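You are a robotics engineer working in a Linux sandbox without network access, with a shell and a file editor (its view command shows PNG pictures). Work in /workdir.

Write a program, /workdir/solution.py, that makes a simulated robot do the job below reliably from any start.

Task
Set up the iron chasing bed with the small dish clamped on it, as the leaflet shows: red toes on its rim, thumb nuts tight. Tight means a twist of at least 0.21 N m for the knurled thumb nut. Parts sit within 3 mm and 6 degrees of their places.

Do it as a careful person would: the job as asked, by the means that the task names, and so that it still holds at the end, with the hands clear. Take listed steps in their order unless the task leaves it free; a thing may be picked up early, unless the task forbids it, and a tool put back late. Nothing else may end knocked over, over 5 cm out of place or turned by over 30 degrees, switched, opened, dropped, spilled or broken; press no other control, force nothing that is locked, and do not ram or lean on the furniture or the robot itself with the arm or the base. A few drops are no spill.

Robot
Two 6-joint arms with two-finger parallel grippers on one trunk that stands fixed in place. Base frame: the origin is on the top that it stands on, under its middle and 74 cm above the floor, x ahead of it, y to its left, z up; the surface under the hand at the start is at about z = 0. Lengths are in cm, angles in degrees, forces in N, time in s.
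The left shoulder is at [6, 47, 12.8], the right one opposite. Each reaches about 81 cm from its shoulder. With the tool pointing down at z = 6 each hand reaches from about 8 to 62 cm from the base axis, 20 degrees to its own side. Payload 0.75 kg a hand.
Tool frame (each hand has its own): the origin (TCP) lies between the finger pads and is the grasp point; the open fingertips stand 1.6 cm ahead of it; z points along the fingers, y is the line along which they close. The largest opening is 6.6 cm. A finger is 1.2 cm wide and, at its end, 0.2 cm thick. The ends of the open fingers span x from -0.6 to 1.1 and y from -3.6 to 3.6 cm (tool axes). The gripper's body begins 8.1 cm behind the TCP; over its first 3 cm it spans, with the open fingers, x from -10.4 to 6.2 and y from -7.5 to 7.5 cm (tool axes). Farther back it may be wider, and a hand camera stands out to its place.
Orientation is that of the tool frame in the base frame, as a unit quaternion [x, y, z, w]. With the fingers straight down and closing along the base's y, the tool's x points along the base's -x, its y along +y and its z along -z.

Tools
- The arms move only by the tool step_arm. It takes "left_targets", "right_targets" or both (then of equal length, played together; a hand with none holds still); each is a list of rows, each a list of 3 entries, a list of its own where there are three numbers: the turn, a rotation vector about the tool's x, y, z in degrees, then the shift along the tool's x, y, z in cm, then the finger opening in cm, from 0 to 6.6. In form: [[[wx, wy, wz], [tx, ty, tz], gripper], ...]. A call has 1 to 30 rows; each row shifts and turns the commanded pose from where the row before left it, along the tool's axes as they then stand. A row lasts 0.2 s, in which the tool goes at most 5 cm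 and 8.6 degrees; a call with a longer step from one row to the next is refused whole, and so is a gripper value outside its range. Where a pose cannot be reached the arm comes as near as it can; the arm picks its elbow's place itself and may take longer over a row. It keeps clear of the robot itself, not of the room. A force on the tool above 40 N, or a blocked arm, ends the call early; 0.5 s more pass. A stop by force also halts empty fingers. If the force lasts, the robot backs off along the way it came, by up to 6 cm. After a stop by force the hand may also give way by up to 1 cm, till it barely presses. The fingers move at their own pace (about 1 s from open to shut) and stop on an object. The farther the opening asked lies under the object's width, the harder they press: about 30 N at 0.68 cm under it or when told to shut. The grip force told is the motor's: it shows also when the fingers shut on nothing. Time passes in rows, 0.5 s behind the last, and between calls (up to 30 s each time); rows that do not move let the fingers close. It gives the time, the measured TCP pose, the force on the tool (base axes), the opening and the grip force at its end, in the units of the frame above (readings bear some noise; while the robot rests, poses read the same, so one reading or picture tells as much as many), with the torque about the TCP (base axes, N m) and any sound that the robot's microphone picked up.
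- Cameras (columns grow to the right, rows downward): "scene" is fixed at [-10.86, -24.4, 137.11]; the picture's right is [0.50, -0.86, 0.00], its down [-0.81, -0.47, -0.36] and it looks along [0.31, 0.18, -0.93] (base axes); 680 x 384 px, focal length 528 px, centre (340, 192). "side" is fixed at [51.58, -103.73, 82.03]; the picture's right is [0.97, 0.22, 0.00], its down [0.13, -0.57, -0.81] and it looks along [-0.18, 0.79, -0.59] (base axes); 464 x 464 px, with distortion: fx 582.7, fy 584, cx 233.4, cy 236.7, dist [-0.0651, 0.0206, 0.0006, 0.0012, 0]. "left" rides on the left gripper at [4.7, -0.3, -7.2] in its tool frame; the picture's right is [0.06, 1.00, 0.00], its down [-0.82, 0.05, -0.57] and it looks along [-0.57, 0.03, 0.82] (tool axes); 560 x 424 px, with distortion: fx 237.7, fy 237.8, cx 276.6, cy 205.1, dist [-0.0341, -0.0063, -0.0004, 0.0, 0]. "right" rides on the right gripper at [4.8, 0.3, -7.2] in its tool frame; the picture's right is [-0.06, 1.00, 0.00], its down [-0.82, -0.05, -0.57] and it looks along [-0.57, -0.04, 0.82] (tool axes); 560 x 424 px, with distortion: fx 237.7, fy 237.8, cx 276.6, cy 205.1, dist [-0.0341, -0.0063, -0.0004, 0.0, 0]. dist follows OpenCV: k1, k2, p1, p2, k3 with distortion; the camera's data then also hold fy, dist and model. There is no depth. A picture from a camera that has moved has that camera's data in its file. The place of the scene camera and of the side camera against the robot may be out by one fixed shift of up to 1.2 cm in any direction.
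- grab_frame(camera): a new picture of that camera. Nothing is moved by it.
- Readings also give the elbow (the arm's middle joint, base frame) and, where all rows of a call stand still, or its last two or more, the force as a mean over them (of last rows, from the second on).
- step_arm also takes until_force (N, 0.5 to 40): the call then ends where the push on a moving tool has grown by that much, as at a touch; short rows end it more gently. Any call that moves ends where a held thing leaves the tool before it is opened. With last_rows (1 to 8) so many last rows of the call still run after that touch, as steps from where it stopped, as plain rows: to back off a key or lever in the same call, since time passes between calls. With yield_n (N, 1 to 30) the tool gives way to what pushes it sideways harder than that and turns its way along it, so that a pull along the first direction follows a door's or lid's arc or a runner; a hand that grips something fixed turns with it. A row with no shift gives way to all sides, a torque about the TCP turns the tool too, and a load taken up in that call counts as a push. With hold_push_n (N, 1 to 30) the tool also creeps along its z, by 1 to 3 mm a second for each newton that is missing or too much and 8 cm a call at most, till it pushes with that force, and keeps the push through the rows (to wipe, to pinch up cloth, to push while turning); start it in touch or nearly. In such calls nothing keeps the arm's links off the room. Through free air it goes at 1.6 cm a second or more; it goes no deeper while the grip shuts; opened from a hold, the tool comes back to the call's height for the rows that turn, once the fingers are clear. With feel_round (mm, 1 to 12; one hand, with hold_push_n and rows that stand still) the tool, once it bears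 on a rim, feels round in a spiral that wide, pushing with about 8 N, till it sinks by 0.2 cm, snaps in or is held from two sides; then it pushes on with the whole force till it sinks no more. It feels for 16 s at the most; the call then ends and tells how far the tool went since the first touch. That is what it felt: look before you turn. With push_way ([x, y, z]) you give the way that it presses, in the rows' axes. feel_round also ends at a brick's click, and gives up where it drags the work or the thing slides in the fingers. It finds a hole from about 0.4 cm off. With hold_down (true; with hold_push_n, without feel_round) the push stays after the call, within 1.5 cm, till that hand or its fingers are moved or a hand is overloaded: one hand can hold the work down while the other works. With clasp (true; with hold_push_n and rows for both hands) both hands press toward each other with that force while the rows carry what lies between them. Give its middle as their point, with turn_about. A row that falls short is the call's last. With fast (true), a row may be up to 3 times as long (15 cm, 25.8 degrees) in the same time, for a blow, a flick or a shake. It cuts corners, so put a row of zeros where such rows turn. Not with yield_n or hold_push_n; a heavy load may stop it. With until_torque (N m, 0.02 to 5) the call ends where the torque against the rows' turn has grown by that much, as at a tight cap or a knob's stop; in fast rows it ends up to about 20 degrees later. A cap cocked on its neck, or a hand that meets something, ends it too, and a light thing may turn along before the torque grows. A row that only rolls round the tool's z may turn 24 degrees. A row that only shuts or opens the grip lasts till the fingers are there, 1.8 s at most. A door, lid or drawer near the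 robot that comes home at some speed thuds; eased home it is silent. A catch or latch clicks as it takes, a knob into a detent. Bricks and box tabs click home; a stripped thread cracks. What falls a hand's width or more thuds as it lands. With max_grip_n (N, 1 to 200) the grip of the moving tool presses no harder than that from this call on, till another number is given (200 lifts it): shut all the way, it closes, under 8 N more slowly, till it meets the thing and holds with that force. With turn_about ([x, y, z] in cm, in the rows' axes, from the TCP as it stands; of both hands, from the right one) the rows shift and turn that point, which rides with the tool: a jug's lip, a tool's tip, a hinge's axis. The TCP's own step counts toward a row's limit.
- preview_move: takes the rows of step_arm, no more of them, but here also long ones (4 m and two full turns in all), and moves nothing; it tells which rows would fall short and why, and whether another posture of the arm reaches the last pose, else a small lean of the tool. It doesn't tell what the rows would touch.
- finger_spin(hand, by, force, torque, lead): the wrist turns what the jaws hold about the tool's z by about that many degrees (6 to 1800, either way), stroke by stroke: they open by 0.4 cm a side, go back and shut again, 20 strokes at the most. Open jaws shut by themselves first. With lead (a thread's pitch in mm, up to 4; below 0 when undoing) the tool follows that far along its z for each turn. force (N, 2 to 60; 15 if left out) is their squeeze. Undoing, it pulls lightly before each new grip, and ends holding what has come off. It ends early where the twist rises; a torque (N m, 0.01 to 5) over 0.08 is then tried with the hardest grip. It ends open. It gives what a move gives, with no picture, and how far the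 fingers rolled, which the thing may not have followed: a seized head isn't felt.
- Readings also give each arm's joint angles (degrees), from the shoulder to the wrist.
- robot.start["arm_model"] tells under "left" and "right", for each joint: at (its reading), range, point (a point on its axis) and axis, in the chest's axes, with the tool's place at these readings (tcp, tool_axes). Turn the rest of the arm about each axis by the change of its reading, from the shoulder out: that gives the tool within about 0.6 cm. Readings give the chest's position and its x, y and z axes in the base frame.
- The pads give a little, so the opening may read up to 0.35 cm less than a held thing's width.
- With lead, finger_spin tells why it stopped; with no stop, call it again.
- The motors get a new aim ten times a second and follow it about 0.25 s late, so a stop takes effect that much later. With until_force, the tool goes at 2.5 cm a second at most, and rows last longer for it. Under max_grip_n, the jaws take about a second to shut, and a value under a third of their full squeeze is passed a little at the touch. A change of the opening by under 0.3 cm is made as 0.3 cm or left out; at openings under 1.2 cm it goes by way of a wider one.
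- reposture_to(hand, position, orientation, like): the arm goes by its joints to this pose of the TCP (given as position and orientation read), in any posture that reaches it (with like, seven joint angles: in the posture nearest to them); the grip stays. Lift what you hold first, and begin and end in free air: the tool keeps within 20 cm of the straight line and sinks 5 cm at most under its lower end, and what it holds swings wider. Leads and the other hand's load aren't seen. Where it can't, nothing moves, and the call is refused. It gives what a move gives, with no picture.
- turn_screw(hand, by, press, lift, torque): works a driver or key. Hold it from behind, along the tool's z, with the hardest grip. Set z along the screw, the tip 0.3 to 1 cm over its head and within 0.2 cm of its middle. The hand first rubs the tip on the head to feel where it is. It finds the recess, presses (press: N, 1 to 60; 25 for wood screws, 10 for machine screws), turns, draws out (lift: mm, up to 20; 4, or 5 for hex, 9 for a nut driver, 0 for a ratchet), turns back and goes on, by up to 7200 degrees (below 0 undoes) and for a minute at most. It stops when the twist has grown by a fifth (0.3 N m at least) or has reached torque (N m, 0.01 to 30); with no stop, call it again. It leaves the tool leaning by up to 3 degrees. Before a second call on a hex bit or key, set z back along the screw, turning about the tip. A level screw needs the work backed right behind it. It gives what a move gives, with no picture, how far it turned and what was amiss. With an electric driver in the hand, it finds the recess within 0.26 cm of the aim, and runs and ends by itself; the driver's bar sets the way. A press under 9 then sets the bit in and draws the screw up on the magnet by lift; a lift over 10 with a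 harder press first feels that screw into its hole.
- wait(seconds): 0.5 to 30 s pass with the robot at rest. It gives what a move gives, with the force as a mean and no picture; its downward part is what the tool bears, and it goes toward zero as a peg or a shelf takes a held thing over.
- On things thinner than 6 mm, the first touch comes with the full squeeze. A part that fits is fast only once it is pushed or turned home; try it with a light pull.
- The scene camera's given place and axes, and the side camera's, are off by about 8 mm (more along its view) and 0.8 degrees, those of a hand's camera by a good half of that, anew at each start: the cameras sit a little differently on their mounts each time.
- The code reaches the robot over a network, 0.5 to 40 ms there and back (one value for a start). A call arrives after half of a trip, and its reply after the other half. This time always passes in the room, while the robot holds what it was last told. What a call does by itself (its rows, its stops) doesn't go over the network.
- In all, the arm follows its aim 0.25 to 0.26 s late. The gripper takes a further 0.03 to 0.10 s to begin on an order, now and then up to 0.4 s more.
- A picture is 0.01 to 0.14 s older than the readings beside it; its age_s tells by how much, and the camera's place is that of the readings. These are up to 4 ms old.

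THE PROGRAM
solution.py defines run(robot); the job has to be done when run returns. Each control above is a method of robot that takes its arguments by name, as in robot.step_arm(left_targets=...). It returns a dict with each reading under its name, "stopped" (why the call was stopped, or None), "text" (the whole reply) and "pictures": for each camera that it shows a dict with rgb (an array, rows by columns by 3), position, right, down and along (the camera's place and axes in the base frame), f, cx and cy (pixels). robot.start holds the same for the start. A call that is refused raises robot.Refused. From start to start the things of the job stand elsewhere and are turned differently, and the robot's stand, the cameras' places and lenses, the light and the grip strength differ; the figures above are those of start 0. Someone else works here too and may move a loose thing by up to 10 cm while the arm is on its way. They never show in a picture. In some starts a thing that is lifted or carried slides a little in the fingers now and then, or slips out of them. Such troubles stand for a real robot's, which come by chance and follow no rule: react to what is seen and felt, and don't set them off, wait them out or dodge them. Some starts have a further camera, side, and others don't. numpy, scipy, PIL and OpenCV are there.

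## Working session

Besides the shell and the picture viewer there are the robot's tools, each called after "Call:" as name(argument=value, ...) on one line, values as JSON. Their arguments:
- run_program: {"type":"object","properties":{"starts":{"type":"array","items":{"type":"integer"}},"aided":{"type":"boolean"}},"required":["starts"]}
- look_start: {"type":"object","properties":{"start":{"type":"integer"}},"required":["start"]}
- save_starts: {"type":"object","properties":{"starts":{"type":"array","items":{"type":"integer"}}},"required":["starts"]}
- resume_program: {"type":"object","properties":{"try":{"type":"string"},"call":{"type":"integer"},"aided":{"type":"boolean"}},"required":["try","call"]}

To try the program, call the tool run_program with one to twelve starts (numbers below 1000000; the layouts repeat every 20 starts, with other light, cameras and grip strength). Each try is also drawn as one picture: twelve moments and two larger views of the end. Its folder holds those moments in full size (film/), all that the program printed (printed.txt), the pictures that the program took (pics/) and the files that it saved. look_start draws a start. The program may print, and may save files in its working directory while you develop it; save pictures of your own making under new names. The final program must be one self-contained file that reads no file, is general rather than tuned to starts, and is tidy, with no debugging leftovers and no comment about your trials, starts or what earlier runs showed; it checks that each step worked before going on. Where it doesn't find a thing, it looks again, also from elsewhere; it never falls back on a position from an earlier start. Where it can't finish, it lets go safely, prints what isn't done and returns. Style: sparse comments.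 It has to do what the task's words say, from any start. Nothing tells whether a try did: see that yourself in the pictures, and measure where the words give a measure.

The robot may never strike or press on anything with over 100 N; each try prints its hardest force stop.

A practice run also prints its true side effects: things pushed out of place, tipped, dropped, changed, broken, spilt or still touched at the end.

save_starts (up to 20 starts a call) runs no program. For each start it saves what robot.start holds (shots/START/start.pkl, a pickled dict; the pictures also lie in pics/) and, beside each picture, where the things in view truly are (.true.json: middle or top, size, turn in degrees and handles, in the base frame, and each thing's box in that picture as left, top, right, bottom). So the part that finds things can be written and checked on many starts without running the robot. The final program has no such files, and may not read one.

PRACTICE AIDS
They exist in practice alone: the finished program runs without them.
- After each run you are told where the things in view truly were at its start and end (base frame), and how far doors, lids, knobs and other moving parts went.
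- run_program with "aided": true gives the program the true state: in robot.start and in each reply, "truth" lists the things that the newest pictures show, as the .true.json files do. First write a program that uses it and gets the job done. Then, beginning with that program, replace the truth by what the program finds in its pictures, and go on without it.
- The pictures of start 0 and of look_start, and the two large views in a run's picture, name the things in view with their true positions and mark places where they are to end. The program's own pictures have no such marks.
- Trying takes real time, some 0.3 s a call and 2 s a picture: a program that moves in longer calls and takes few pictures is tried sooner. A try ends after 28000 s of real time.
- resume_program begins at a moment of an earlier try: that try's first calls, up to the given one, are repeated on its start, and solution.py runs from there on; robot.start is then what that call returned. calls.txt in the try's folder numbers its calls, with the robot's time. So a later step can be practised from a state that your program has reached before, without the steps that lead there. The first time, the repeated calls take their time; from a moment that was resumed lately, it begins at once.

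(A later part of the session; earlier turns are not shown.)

View /workdir/runs/003_start4/film.png

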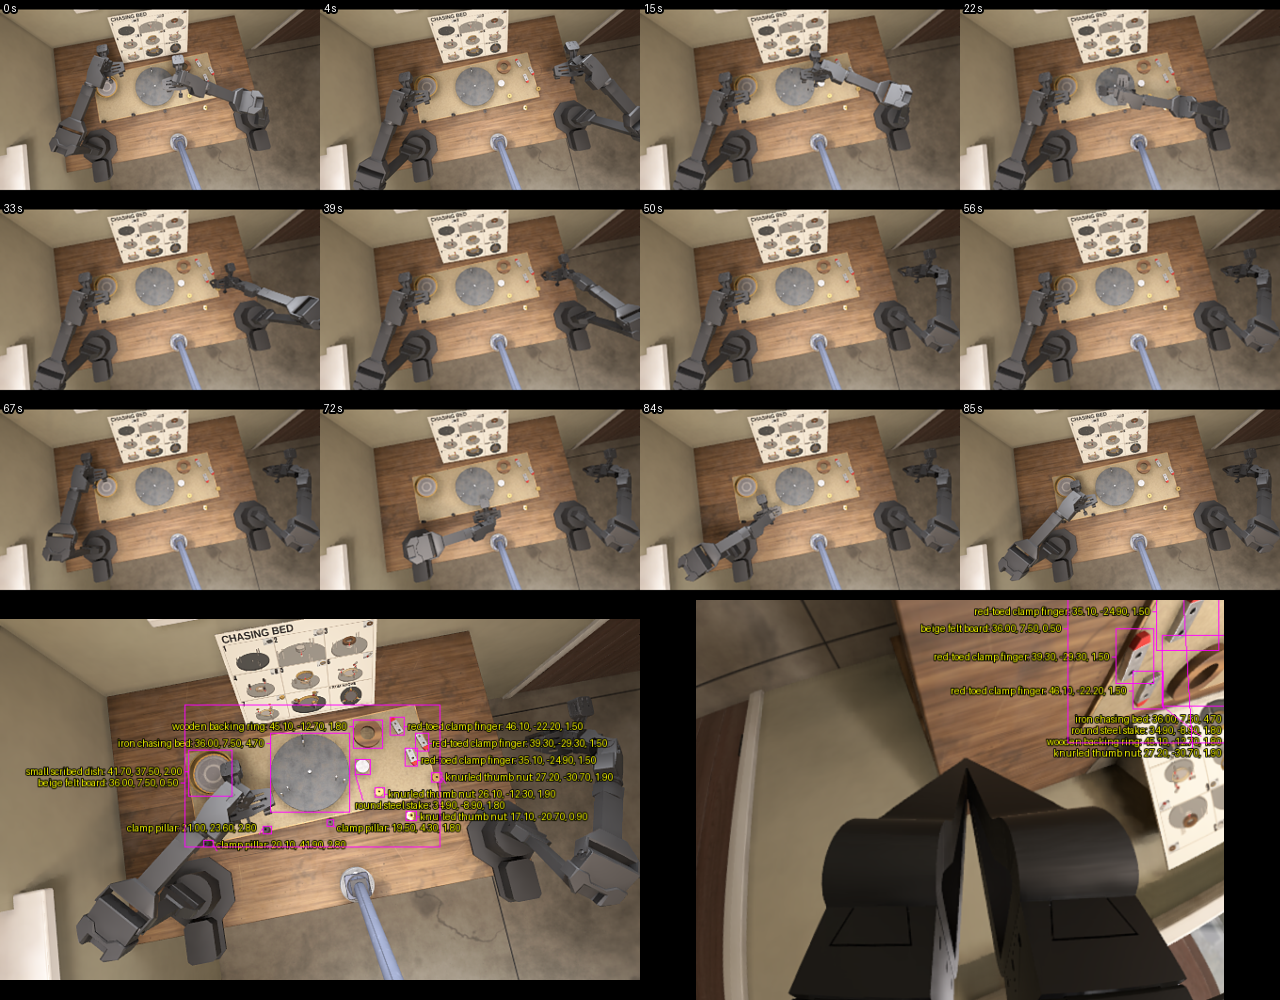

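```bash
cd /workdir; cat > dev/mont.py <<'E'
import sys,pickle,numpy as np,cv2
def mont(ims,out,cols=3,labels=None,s=1):
    h,w=max(i.shape[0] for i in ims),max(i.shape[1] for i in ims)
    rows=(len(ims)+cols-1)//cols
    W=np.zeros((rows*h,cols*w,3),np.uint8)
    for j,i in enumerate(ims):
        i=np.ascontiguousarray(i).copy()
        if i.ndim==2: i=np.dstack([i]*3)
        if labels: cv2.putText(i,str(labels[j]),(4,14),0,0.5,(0,255,255),1)
        W[(j//cols)*h:(j//cols)*h+i.shape[0],(j%cols)*w:(j%cols)*w+i.shape[1]]=i
    if s!=1: W=cv2.resize(W,None,fx=s,fy=s,interpolation=cv2.INTER_CUBIC if s>1 else cv2.INTER_AREA)
    cv2.imwrite(out,W[...,::-1])
E
python3 - <<'E'
import sys; sys.path.insert(0,'dev')
from mont import *
L=pickle.load(open('runs/003_start4/log.pkl','rb'))
print([(i,l[0]) for i,l in enumerate(L)])
idx=[1,2,4,5,8,9,27,28,29,30,31,33]
idx=[i for i in idx if i<len(L)]
mont([L[i][3]['rgb'] for i in idx],'/tmp/m.png',labels=idx)
E
```

```text
[(0, 'scene'), (1, 'bed'), (2, 'bed'), (3, 'bed'), (4, 'bed'), (5, 'bed'), (6, 'bed'), (7, 'bed'), (8, 'bed'), (9, 'bed'), (10, 'round steel stake'), (11, 'round steel stake'), (12, 'wooden backing ring'), (13, 'red-toed clamp finger'), (14, 'red-toed clamp finger'), (15, 'red-toed clamp finger'), (16, 'knurled thumb nut'), (17, 'knurled thumb nut'), (18, 'knurled thumb nut'), (19, 'knurled thumb nut'), (20, 'knurled thumb nut'), (21, 'knurled thumb nut'), (22, 'g6.6'), (23, 'g4.4'), (24, 'g2.8'), (25, 'g2.0'), (26, 'g1.0'), (27, 'g0.0'), (28, 'small scribed dish'), (29, 'small scribed dish'), (30, 'clamp pillar'), (31, 'clamp pillar'), (32, 'clamp pillar'), (33, 'clamp pillar'), (34, 'clamp pillar'), (35, 'clamp pillar')]
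```

View /tmp/m.png

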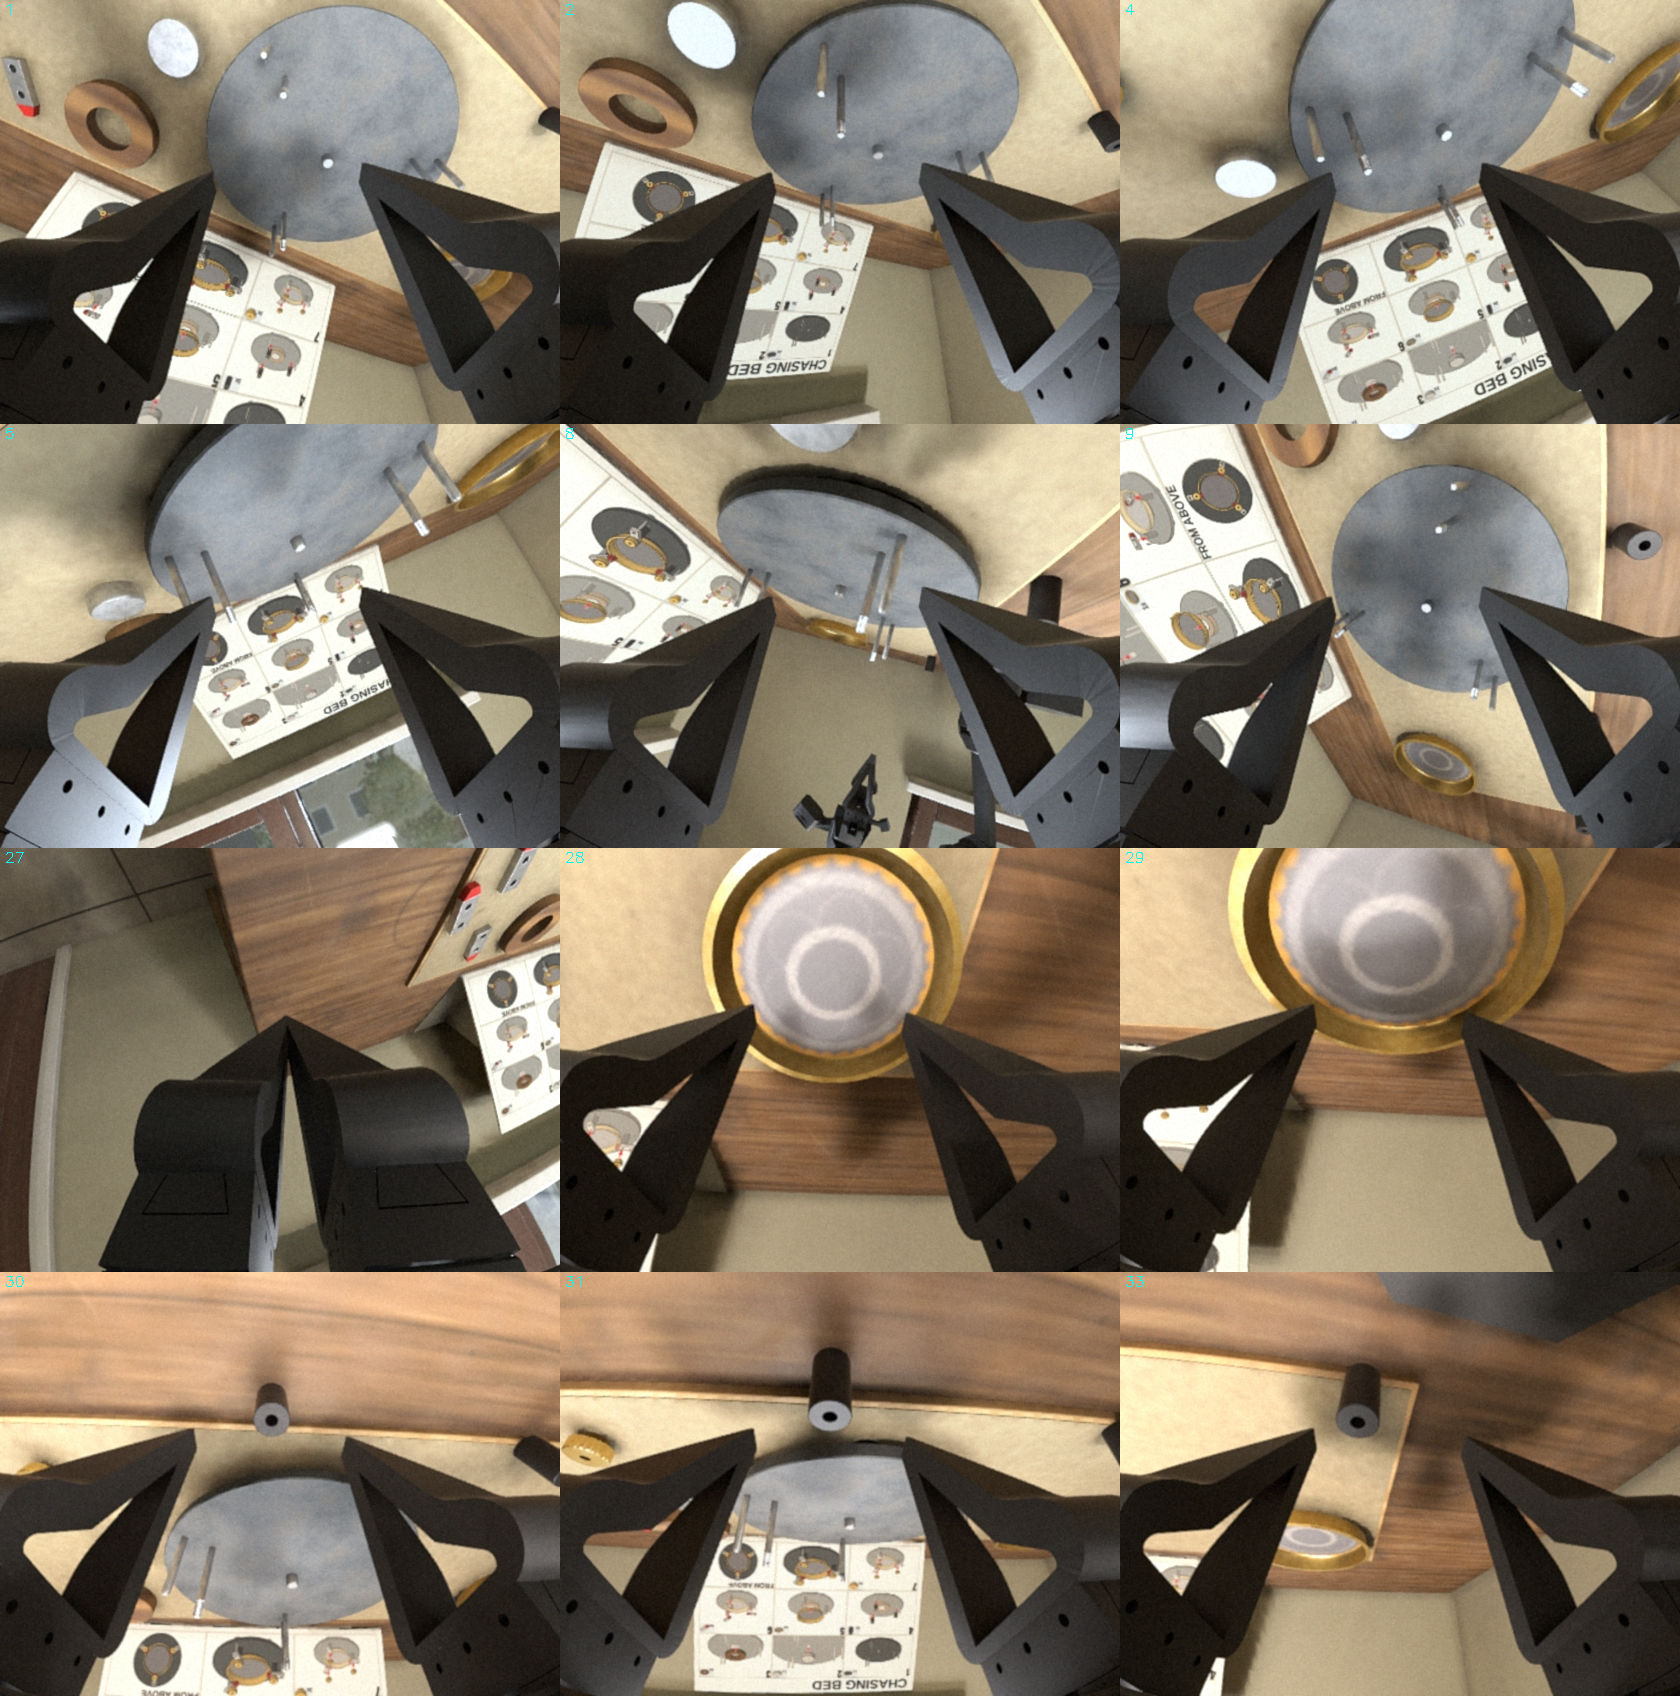

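```bash
cd /workdir; cat > /tmp/k.py <<'E'
import pickle,numpy as np
from scipy.spatial.transform import Rotation as Rot
from scipy.optimize import least_squares
np.set_printoptions(precision=3,suppress=True,linewidth=150)
def Rz(d): return Rot.from_euler('z',d,degrees=True).as_matrix()
def Ry(d): return Rot.from_euler('y',d,degrees=True).as_matrix()
def Rx(d): return Rot.from_euler('x',d,degrees=True).as_matrix()
for s in (0,4,13):
  m=pickle.load(open(f'shots/{s}/start.pkl','rb'))['arm_model']
  for h in m:
    P=np.array(m[h]['point']);A=np.array(m[h]['axis']);t=np.array(m[h]['tcp'])
    u=P[3]-P[1];v=P[5]-P[3];w=t-P[5]
    print(s,h,m[h]['at'],np.linalg.norm(u),np.linalg.norm(v),np.linalg.norm(w),'upper from vertical',np.degrees(np.arccos(u[2]/np.linalg.norm(u))),'az',np.degrees(np.arctan2(v[1],v[0])),'fore from vert',np.degrees(np.arccos(v[2]/np.linalg.norm(v))), np.array(m[h]['tool_axes'])@w)
for run,s in(('003_start4',4),('003_start16',16)):
  L=pickle.load(open(f'runs/{run}/log.pkl','rb'))
  m=pickle.load(open(f'shots/{s}/start.pkl','rb'))['arm_model']
  for tag,h,r,pic,T in L[1::3]:
    M=m[h];q=np.array(r[h+'_joint angles'])
    R=np.eye(3);t=np.zeros(3)
    for i in range(7):
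        Ri=Rot.from_rotvec(np.array(M['axis'][i])*(q[i]-M['at'][i]),degrees=True).as_matrix();p=np.array(M['point'][i])
        t=t+R@(p-Ri@p);R=R@Ri
    p=R@M['tcp']+t+[0,0,12.8]
    Rr=Rot.from_quat(r[h+'_orientation']).as_matrix()
    Rc=np.array([pic['right'],pic['down'],pic['along']]).T
    print(h,q,p-r[h+'_position'],Rot.from_matrix(R@np.array(M['tool_axes']).T@Rr.T).as_rotvec(degrees=True),Rr.T@(pic['position']-r[h+'_position']),Rot.from_matrix(Rr.T@Rc).as_rotvec(degrees=True),pic['f'],pic['cx'],pic['cy'])
E
python3 /tmp/k.py
```

```text
0 left [52.5, 19.1, 0.0, 64.4, 0.06, 97.53, 52.11] 30.58402360710572 30.005082902734994 19.973149476234337 upper from vertical 30.322679331752976 az -52.49585763972986 fore from vert 83.49360355194051 [ 0.012  0.001 19.972]
0 right [50.53, 8.91, 0.0, 72.84, 0.1, 99.0, 50.17] 30.589073212505145 30.004512993881438 19.97171499896792 upper from vertical 20.13280113156782 az 50.5205310649564 fore from vert 81.76047001117308 [ 0.013  0.001 19.971]
4 left [29.85, 7.78, 0.0, 80.34, -0.01, 92.74, 29.64] 30.587866875609357 30.001776614060702 19.972128078900354 upper from vertical 19.008032074477555 az -29.83968291386352 fore from vert 88.10900796083268 [ 0.009 -0.001 19.972]
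4 right [62.11, 32.0, 0.0, 35.45, 0.21, 113.5, 61.9] 30.586013143265337 29.99952832962545 19.972796499238658 upper from vertical 43.217084085063 az 62.112404223020064 fore from vert 67.45931565382581 [ 0.011  0.001 19.973]
13 left [38.43, -2.13, 0.0, 92.38, -0.04, 90.6, 38.27] 30.585359242618026 29.995274627847632 19.97211556145217 upper from vertical 9.104807625507915 az -38.42115180026995 fore from vert 90.24832160223737 [ 0.011 -0.006 19.972]
13 right [-0.16, -4.02, 0.0, 95.6, 0.11, 89.21, -0.23] 30.59196299683955 30.00161828968564 19.971865210840974 upper from vertical 7.210993439739331 az -0.17194413724849567 fore from vert 91.58529999351597 [ 0.01   0.002 19.972]
right [ 59.9  52.1   0.   16.4   0.3 111.3  20.8] [-0.005  0.015 -0.037] [-0.016  0.101 -0.096] [ 4.737  0.353 -7.147] [-26.782 -28.441  90.384] 237.7 276.6 205.1
right [ 67.1  21.1   0.   83.9 -13.9  53.4  78.7] [-0.02   0.042  0.045] [ 0.08  -0.018  0.053] [ 4.782  0.334 -7.119] [-26.827 -28.584  90.219] 237.7 276.6 205.1
right [ 63.3  18.5   0.   87.9 -12.7  51.4 -14.9] [ 0.047  0.009 -0.011] [0.024 0.018 0.054] [ 4.704  0.31  -7.122] [-26.863 -28.427  90.252] 237.7 276.6 205.1
right [ 53.4   2.3   0.  131.6 -17.4  21.2  73.4] [0.02  0.029 0.078] [ 0.003 -0.105  0.081] [ 4.786  0.314 -7.178] [-26.716 -28.63   90.245] 237.7 276.6 205.1
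right [ 28.   -7.7   0.  148.3  34.   11.3  -1.8] [ 0.022 -0.025  0.022] [ 0.07   0.005 -0.023] [ 4.753  0.314 -7.168] [-26.786 -28.536  90.345] 237.7 276.6 205.1
right [ 16.1 -16.4   0.  157.3  52.   15.2 -31. ] [-0.02  -0.035 -0.062] [-0.077  0.014  0.012] [ 4.788  0.299 -7.13 ] [-26.767 -28.585  90.26 ] 237.7 276.6 205.1
right [ 23.7 -15.8   0.  160.   99.    3.3 -70.8] [-0.039 -0.07  -0.053] [-0.028  0.058 -0.006] [ 4.766  0.276 -7.159] [-26.814 -28.558  90.233] 237.7 276.6 205.1
right [-39.5 -24.6   0.  137.4  40.3  59.8 -54.4] [-0.023  0.021 -0.012] [ 0.049 -0.004 -0.037] [ 4.803  0.342 -7.141] [-26.771 -28.629  90.285] 237.7 276.6 205.1
right [-39.5 -24.5   0.  137.2  40.1  59.8 -54.3] [ 0.004 -0.009 -0.03 ] [-0.001 -0.046 -0.029] [ 4.801  0.308 -7.158] [-26.8   -28.653  90.189] 237.7 276.6 205.1
left [ 14.9   8.    0.  108.1   0.4  63.3  14.8] [ 0.023  0.028 -0.003] [-0.047  0.035  0.011] [ 4.789 -0.227 -7.157] [-27.939 -26.485  83.753] 237.7 276.6 205.1
left [ 83.6  22.    0.   95.5 -28.4  63.5  96.9] [-0.002  0.004 -0.007] [-0.068 -0.004 -0.007] [ 4.767 -0.21  -7.168] [-27.981 -26.569  83.619] 237.7 276.6 205.1
left [ 47.3  -3.    0.  123.6   6.5  65.3  50.4] [ 0.032 -0.022  0.038] [-0.145 -0.097  0.089] [ 4.785 -0.206 -7.126] [-28.004 -26.504  83.664] 237.7 276.6 205.1
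right [ 60.1  51.6   0.   18.   -0.1 110.1  20.7] [ 0.01  -0.009 -0.061] [ 0.021  0.015 -0.046] [ 4.705  0.248 -7.12 ] [-26.881 -28.503  90.312] 237.7 276.6 205.1
right [ 67.4  21.5   0.   83.8 -14.8  52.9  79. ] [0.015 0.022 0.057] [0.149 0.082 0.003] [ 4.687  0.263 -7.111] [-26.836 -28.503  90.336] 237.7 276.6 205.1
right [ 63.5  18.9   0.   87.7 -13.5  50.8 -14.3] [-0.028  0.     0.057] [0.107 0.013 0.069] [ 4.765  0.235 -7.124] [-26.907 -28.529  90.326] 237.7 276.6 205.1
right [ 25.7   8.4   0.  123.   18.7  23.   15.5] [ 0.006  0.009 -0.006] [-0.006  0.058 -0.005] [ 4.715  0.286 -7.118] [-26.767 -28.558  90.288] 237.7 276.6 205.1
right [ 41.9   4.7   0.  135.1 -81.1  11.9 132.1] [-0.045 -0.003 -0.041] [-0.038  0.118  0.002] [ 4.725  0.239 -7.154] [-26.703 -28.556  90.156] 237.7 276.6 205.1
right [ 65.7  -0.9   0.  143.5 -78.8  27.1 149.9] [-0.044  0.009  0.011] [0.087 0.028 0.012] [ 4.722  0.262 -7.146] [-26.82  -28.563  90.296] 237.7 276.6 205.1
right [ 86.   37.6   0.   77.3 -61.8  67.3 132.3] [-0.039  0.018  0.015] [0.089 0.038 0.029] [ 4.717  0.291 -7.135] [-26.853 -28.631  90.295] 237.7 276.6 205.1
right [ 11.6 -50.7   0.  145.1  23.5  64.3  13.9] [0.016 0.011 0.025] [ 0.116  0.102 -0.149] [ 4.694  0.287 -7.141] [-26.79  -28.578  90.436] 237.7 276.6 205.1
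right [ 11.7 -50.9   0.  144.9  23.4  64.4  13.9] [-0.019  0.    -0.016] [-0.147  0.033  0.028] [ 4.702  0.278 -7.132] [-26.765 -28.7    90.241] 237.7 276.6 205.1
left [ 13.4   7.8   0.  108.2   0.3  63.7  13.2] [-0.036  0.01   0.003] [ 0.125  0.076 -0.019] [ 4.707 -0.287 -7.146] [-28.088 -26.338  83.755] 237.7 276.6 205.1
left [ 54.  -26.9   0.  148.9 -28.2  46.7  72.1] [-0.025 -0.024  0.016] [-0.092  0.064  0.014] [ 4.73  -0.273 -7.122] [-27.956 -26.512  83.751] 237.7 276.6 205.1
left [ 68.3   7.5   0.  109.6  -0.6  62.6  68.3] [ 0.007 -0.007  0.04 ] [-0.077 -0.071  0.004] [ 4.678 -0.269 -7.127] [-28.021 -26.497  83.671] 237.7 276.6 205.1
```

```bash
cd /workdir; cat > dev/lib1.py <<'E'
import numpy as np, cv2, pickle
from scipy.spatial.transform import Rotation as Rot
np.set_printoptions(precision=2,suppress=True,linewidth=170)
DOWN = np.array([[-1.,0,0],[0,1,0],[0,0,-1]])
def rotm(v): return cv2.Rodrigues(np.radians(np.asarray(v,float)))[0]
def rotv(R): return Rot.from_matrix(R).as_rotvec(degrees=True)
def Rz(d): return rotm([0,0,d])
def Ry(d): return rotm([0,d,0])
def Rx(d): return rotm([d,0,0])
J6=[0,1,3,4,5,6]
class Kin:
    def __init__(s,start,h):
        m=start['arm_model'][h]; C=np.array(start['chest axes']).T; c=np.array(start['chest position'])
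        s.at=np.array(m['at'])[J6]; s.rng=np.array(m['range'])[J6]
        s.P=np.array(m['point'])[J6]+[0,0,12.8]; A=np.array(m['axis'])[J6]; s.A=A/np.linalg.norm(A,axis=1)[:,None]
        s.t=np.array(m['tcp'])+[0,0,12.8]; U,_,V=np.linalg.svd(np.array(m['tool_axes']).T); s.R=U@V
    def fk(s,q,jac=False):
        R=np.eye(3);t=np.zeros(3);ax=[];pt=[]
        for i in range(6):
            ax.append(R@s.A[i]);pt.append(R@s.P[i]+t)
            Ri=rotm(s.A[i]*(q[i]-s.at[i])); t=t+R@(s.P[i]-Ri@s.P[i]);R=R@Ri
        p=R@s.t+t
        if not jac: return p,R@s.R
        ax=np.array(ax);pt=np.array(pt)
        return p,R@s.R,np.vstack([np.radians(np.cross(ax,p-pt)).T,ax.T])
    def ik(s,p,R,q):
        q=np.array(q,float)
        for _ in range(60):
            a,A,J=s.fk(q,True); e=np.r_[p-a,rotv(R@A.T)]
            if np.abs(e).max()<1e-3: break
            d=np.linalg.solve(J.T@J+1e-4*np.eye(6),J.T@e); d*=min(1,15/np.abs(d).max())
            q=np.clip(q+d,s.rng[:,0],s.rng[:,1]); q[2]=max(q[2],14)
        return q,np.abs(e).max()<0.02
class B:
    def __init__(s,robot):
        s.r=robot; s.last=robot.start; s.cmd={}; s.g={}; s.kin={}; s.log=[]
        for h in('left','right'):
            s.cmd[h]=s.pose(h); s.g[h]=min(6.6,s.last[h+'_opening']); s.kin[h]=Kin(robot.start,h)
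    def q(s,h): return np.array(s.last[h+'_joint angles'])[J6]
    def pose(s,h):
        return np.array(s.last[h+'_position'],float),Rot.from_quat(s.last[h+'_orientation']).as_matrix()
    def rows(s,h,p,R,g=None,step=4.,turn=8.,n=None,frm=None):
        p0,R0=frm or s.cmd[h]; g=s.g[h] if g is None else g
        rv=rotv(R0.T@R); d=np.asarray(p,float)-p0
        n=n or int(max(1,np.ceil(np.linalg.norm(d)/step),np.ceil(np.linalg.norm(rv)/turn)))
        out=[];Rc=R0
        for i in range(n):
            out.append([list(map(float,rv/n)),list(map(float,Rc.T@d/n)),float(g)])
            Rc=Rc@rotm(rv/n)
        return out
    def path(s,h,poses,g=None,quiet=False,**kw):
        rows=[];f=s.cmd[h]
        for p,R in poses:
            rows+=s.rows(h,p,R,g,frm=f); f=(np.asarray(p,float),R)
        return s.send(h,rows,f,g,quiet,**kw)
    def go(s,h,p,R,g=None,step=4.,turn=8.,n=None,quiet=False,**kw):
        p=np.asarray(p,float)
        qc,ok=s.kin[h].ik(p,R,s.q(h))
        if not ok: print(h,'UNREACHABLE',p); return None
        return s.send(h,s.rows(h,p,R,g,step,turn,n),(p,R),g,quiet,**kw)
    def send(s,h,rows,end,g,quiet,**kw):
        p,R=end
        for i in range(0,len(rows),30):
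            s.last=s.r.step_arm(**{h+'_targets':rows[i:i+30]},**kw)
            if s.last['stopped']: break
        s.cmd[h]=(p,R)
        if s.last['stopped']: s.cmd[h]=s.pose(h)
        if g is not None: s.g[h]=g
        q,Q=s.pose(h); qc,ok=s.kin[h].ik(p,R,s.q(h))
        extra=[l for l in s.last['text'].split('\n') if not l.startswith(('left_','right_','clock','chest','left joints','right joints'))]
        if not quiet: print(h,'go',p,'err',q-p,'rot',rotv(Q@R.T),'dq',s.q(h)-qc,'F',s.last[h+'_force'],'op',s.last[h+'_opening'],extra or '')
        return s.last
    def pic(s,c,tag=''):
        r=s.r.grab_frame(camera=c)
        s.log.append((tag,c,dict(s.last),r['pictures'][c],r.get('truth')))
        return r['pictures'][c]
    def save(s): pickle.dump(s.log,open('log.pkl','wb'))
E
cat dev/lib1.py > solution.py; cat >> solution.py <<'E'
def run(robot):
    b=B(robot); h='left'
    b.go('right',[28,-35,26],DOWN)
    R=Rz(-50)@DOWN; p=np.array([36,8,14.])
    b.go(h,p+[0,0,5],R); b.go(h,p,R)
    for ax in range(3):
        print('axis',ax)
        for k in [.2]*4+[-.2]*10+[.2]*6:
            p=p+np.eye(3)[ax]*k; b.go(h,p,R)
    print('wait'); b.last=robot.wait(seconds=3); print(b.pose(h)[0]-p)
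    K=b.kin[h]
    for amp in (1.,1.5,2.):
      for d in ([3,0,0],[-3,2,0],[0,-3,3]):
        b.go(h,p+d,R,quiet=True); b.go(h,p,R)
        qc,_=K.ik(p,R,b.q(h))
        poses=[K.fk(qc+amp*(-1)**k*(1-k/14)*np.array([1,1,1,1,1,1])) for k in range(15)]
        print('dither',amp); b.path(h,poses)
    print(b.last['text'])
    print(robot.preview_move(left_targets=b.rows(h,[50,0,14],R))['text'])
    r=b.send(h,b.rows(h,[50,0,14],R),(np.array([50,0,14.]),R),None,False); print(r.keys())
E
```

```text
(no output)
```

Call:
run_program(starts=[0])

```text
start 0: the program ran to its end; ended at 106 s after 93 calls; force stops 0; side effects: none; picture: runs/004_start0/film.png
truly, at the start (base frame, cm): iron chasing bed middle [36.0, 2.5, 4.7], turned -90.0 degrees; round steel stake middle [36.2, -28.8, 1.8], turned -45.0 degrees; wooden backing ring middle [44.5, -18.0, 1.8], turned -90.0 degrees; small scribed dish middle [40.9, 30.8, 2.0], turned -119.0 degrees; clamp pillar middle [18.1, 16.9, 1.8], turned -146.0 degrees; red-toed clamp finger middle [47.6, -29.9, 1.5], turned 161.0 degrees; clamp pillar middle [17.4, -3.4, 0.9], turned 91.0 degrees; red-toed clamp finger middle [43.5, -35.3, 1.5], turned 160.0 degrees; clamp pillar middle [24.3, 31.1, 2.8], turned 25.0 degrees; red-toed clamp finger middle [33.3, -21.3, 1.5], turned 165.0 degrees; knurled thumb nut middle [25.6, -19.1, 1.9], turned 165.0 degrees; knurled thumb nut middle [19.6, -33.5, 0.9], turned 129.0 degrees; knurled thumb nut middle [26.4, -24.4, 1.9], turned 82.0 degrees; beige felt board middle [36.0, 2.5, 0.5], turned -90.0 degrees; leaflet middle [62.8, 4.0, 13.3], turned -91.0 degrees
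truly, at the end (base frame, cm): iron chasing bed middle [36.0, 2.5, 4.7], turned -90.0 degrees; round steel stake middle [36.2, -28.8, 1.8], turned -45.0 degrees; wooden backing ring middle [44.5, -18.0, 1.8], turned -90.0 degrees; small scribed dish middle [40.9, 30.8, 2.0], turned -119.0 degrees; clamp pillar middle [18.1, 16.9, 1.8], turned -146.0 degrees; red-toed clamp finger middle [47.6, -29.9, 1.5], turned 161.0 degrees; clamp pillar middle [17.4, -3.4, 0.9], turned 91.0 degrees; red-toed clamp finger middle [43.5, -35.3, 1.5], turned 160.0 degrees; clamp pillar middle [24.3, 31.1, 2.8], turned 25.0 degrees; red-toed clamp finger middle [33.3, -21.3, 1.5], turned 165.0 degrees; knurled thumb nut middle [25.6, -19.1, 1.9], turned 165.0 degrees; knurled thumb nut middle [19.6, -33.5, 0.9], turned 129.0 degrees; knurled thumb nut middle [26.4, -24.4, 1.9], turned 82.0 degrees; beige felt board middle [36.0, 2.5, 0.5], turned -90.0 degrees; leaflet middle [62.8, 4.0, 13.3], turned -91.0 degrees
r [ 0.   -0.17 -0.78] rot [ 0.7   0.69 -0.41] dq [ 0.07  1.26 -0.63  0.1   0.41 -0.28] F [6.9, -10.7, 1.1] op 6.61 
dither 2.0
left go [36.  8. 14.] err [-0.04  0.05 -0.23] rot [ 0.35  0.21 -0.05] dq [-0.03  0.26  0.07 -0.1   0.11  0.02] F [-0.5, -0.9, 0.3] op 6.61 
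left go [36.  8. 14.] err [-0.19  0.13  0.14] rot [ 0.06 -0.15  0.2 ] dq [ 0.17 -0.54  0.57 -0.1  -0.09  0.32] F [-6.3, 8.1, -2.2] op 6.61 
dither 2.0
left go [36.  8. 14.] err [-0.03  0.05 -0.32] rot [ 0.3   0.11 -0.05] dq [ 0.07  0.16  0.27 -0.1  -0.19 -0.08] F [-1.0, 1.8, -1.2] op 6.61 
left go [36.  8. 14.] err [-0.07 -0.1  -0.79] rot [0.86 0.48 0.1 ] dq [ 0.17  1.06 -0.23 -0.2   0.21  0.32] F [8.4, -10.5, 1.7] op 6.61 
dither 2.0
left go [36.  8. 14.] err [-0.1   0.08 -0.29] rot [ 0.51  0.27 -0.05] dq [ 0.07  0.16  0.17 -0.09  0.11  0.12] F [0.6, -2.8, 0.2] op 6.61 
clock: 104.4
left_position: [35.9, 8.08, 13.71]
left_orientation: [0.423, 0.906, 0.003, -0.004]
left_force: [0.6, -2.8, 0.2]
left_moment: [0.18, 0.06, 0.0]
left_opening: 6.61
left_finger_force: 0.0
left_joint angles: [52.5, 28.1, 0.0, 67.1, -0.1, 85.3, 2.5]
left_elbow: [17.81, 31.62, 36.51]
right_position: [27.91, -35.13, 26.02]
right_orientation: [0.004, 1.0, 0.004, -0.001]
right_force: [0.5, -0.1, 0.1]
right_moment: [0.01, -0.01, -0.03]
right_opening: 6.61
right_finger_force: 0.0
right_joint angles: [28.0, -20.6, 0.0, 104.8, 0.5, 95.6, 28.4]
right_elbow: [1.61, -49.3, 42.99]
left joints allow a turn about the tool's z of: [170.0, -170.0]
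chest position: [0.01, 0.02, 12.81]
chest axes: [[1.0, 0.0, 0.0], [0.0, 1.0, 0.0], [0.0, 0.0, 1.0]]
left hand would fall short: row 3, 4, 5 (row 3: the arm is stretched; short by 1.6 cm and 0.0 degrees; no clear posture reaches the last pose from here)
left go [50.  0. 14.] err [-7.13  4.    0.31] rot [-0.3  -0.37  0.2 ] dq [  2.68 -16.3    5.8    3.38 -19.9   10.18] F [-8.4, 9.3, -1.7] op 6.61 ['left hand out of reach, approached as far as the arm can: row 3 (row 3: the arm is stretched; short by 1.8 cm and 0.0 degrees)']
dict_keys(['stopped', 'text', 'clock', 'left_position', 'left_orientation', 'left_force', 'left_moment', 'left_opening', 'left_finger_force', 'left_joint angles', 'left_elbow', 'left hand out of reach, approached as far as the arm can', 'right_position', 'right_orientation', 'right_force', 'right_moment', 'right_opening', 'right_finger_force', 'right_joint angles', 'right_elbow', "left joints allow a turn about the tool's z of", 'chest position', 'chest axes', 'pictures'])
```

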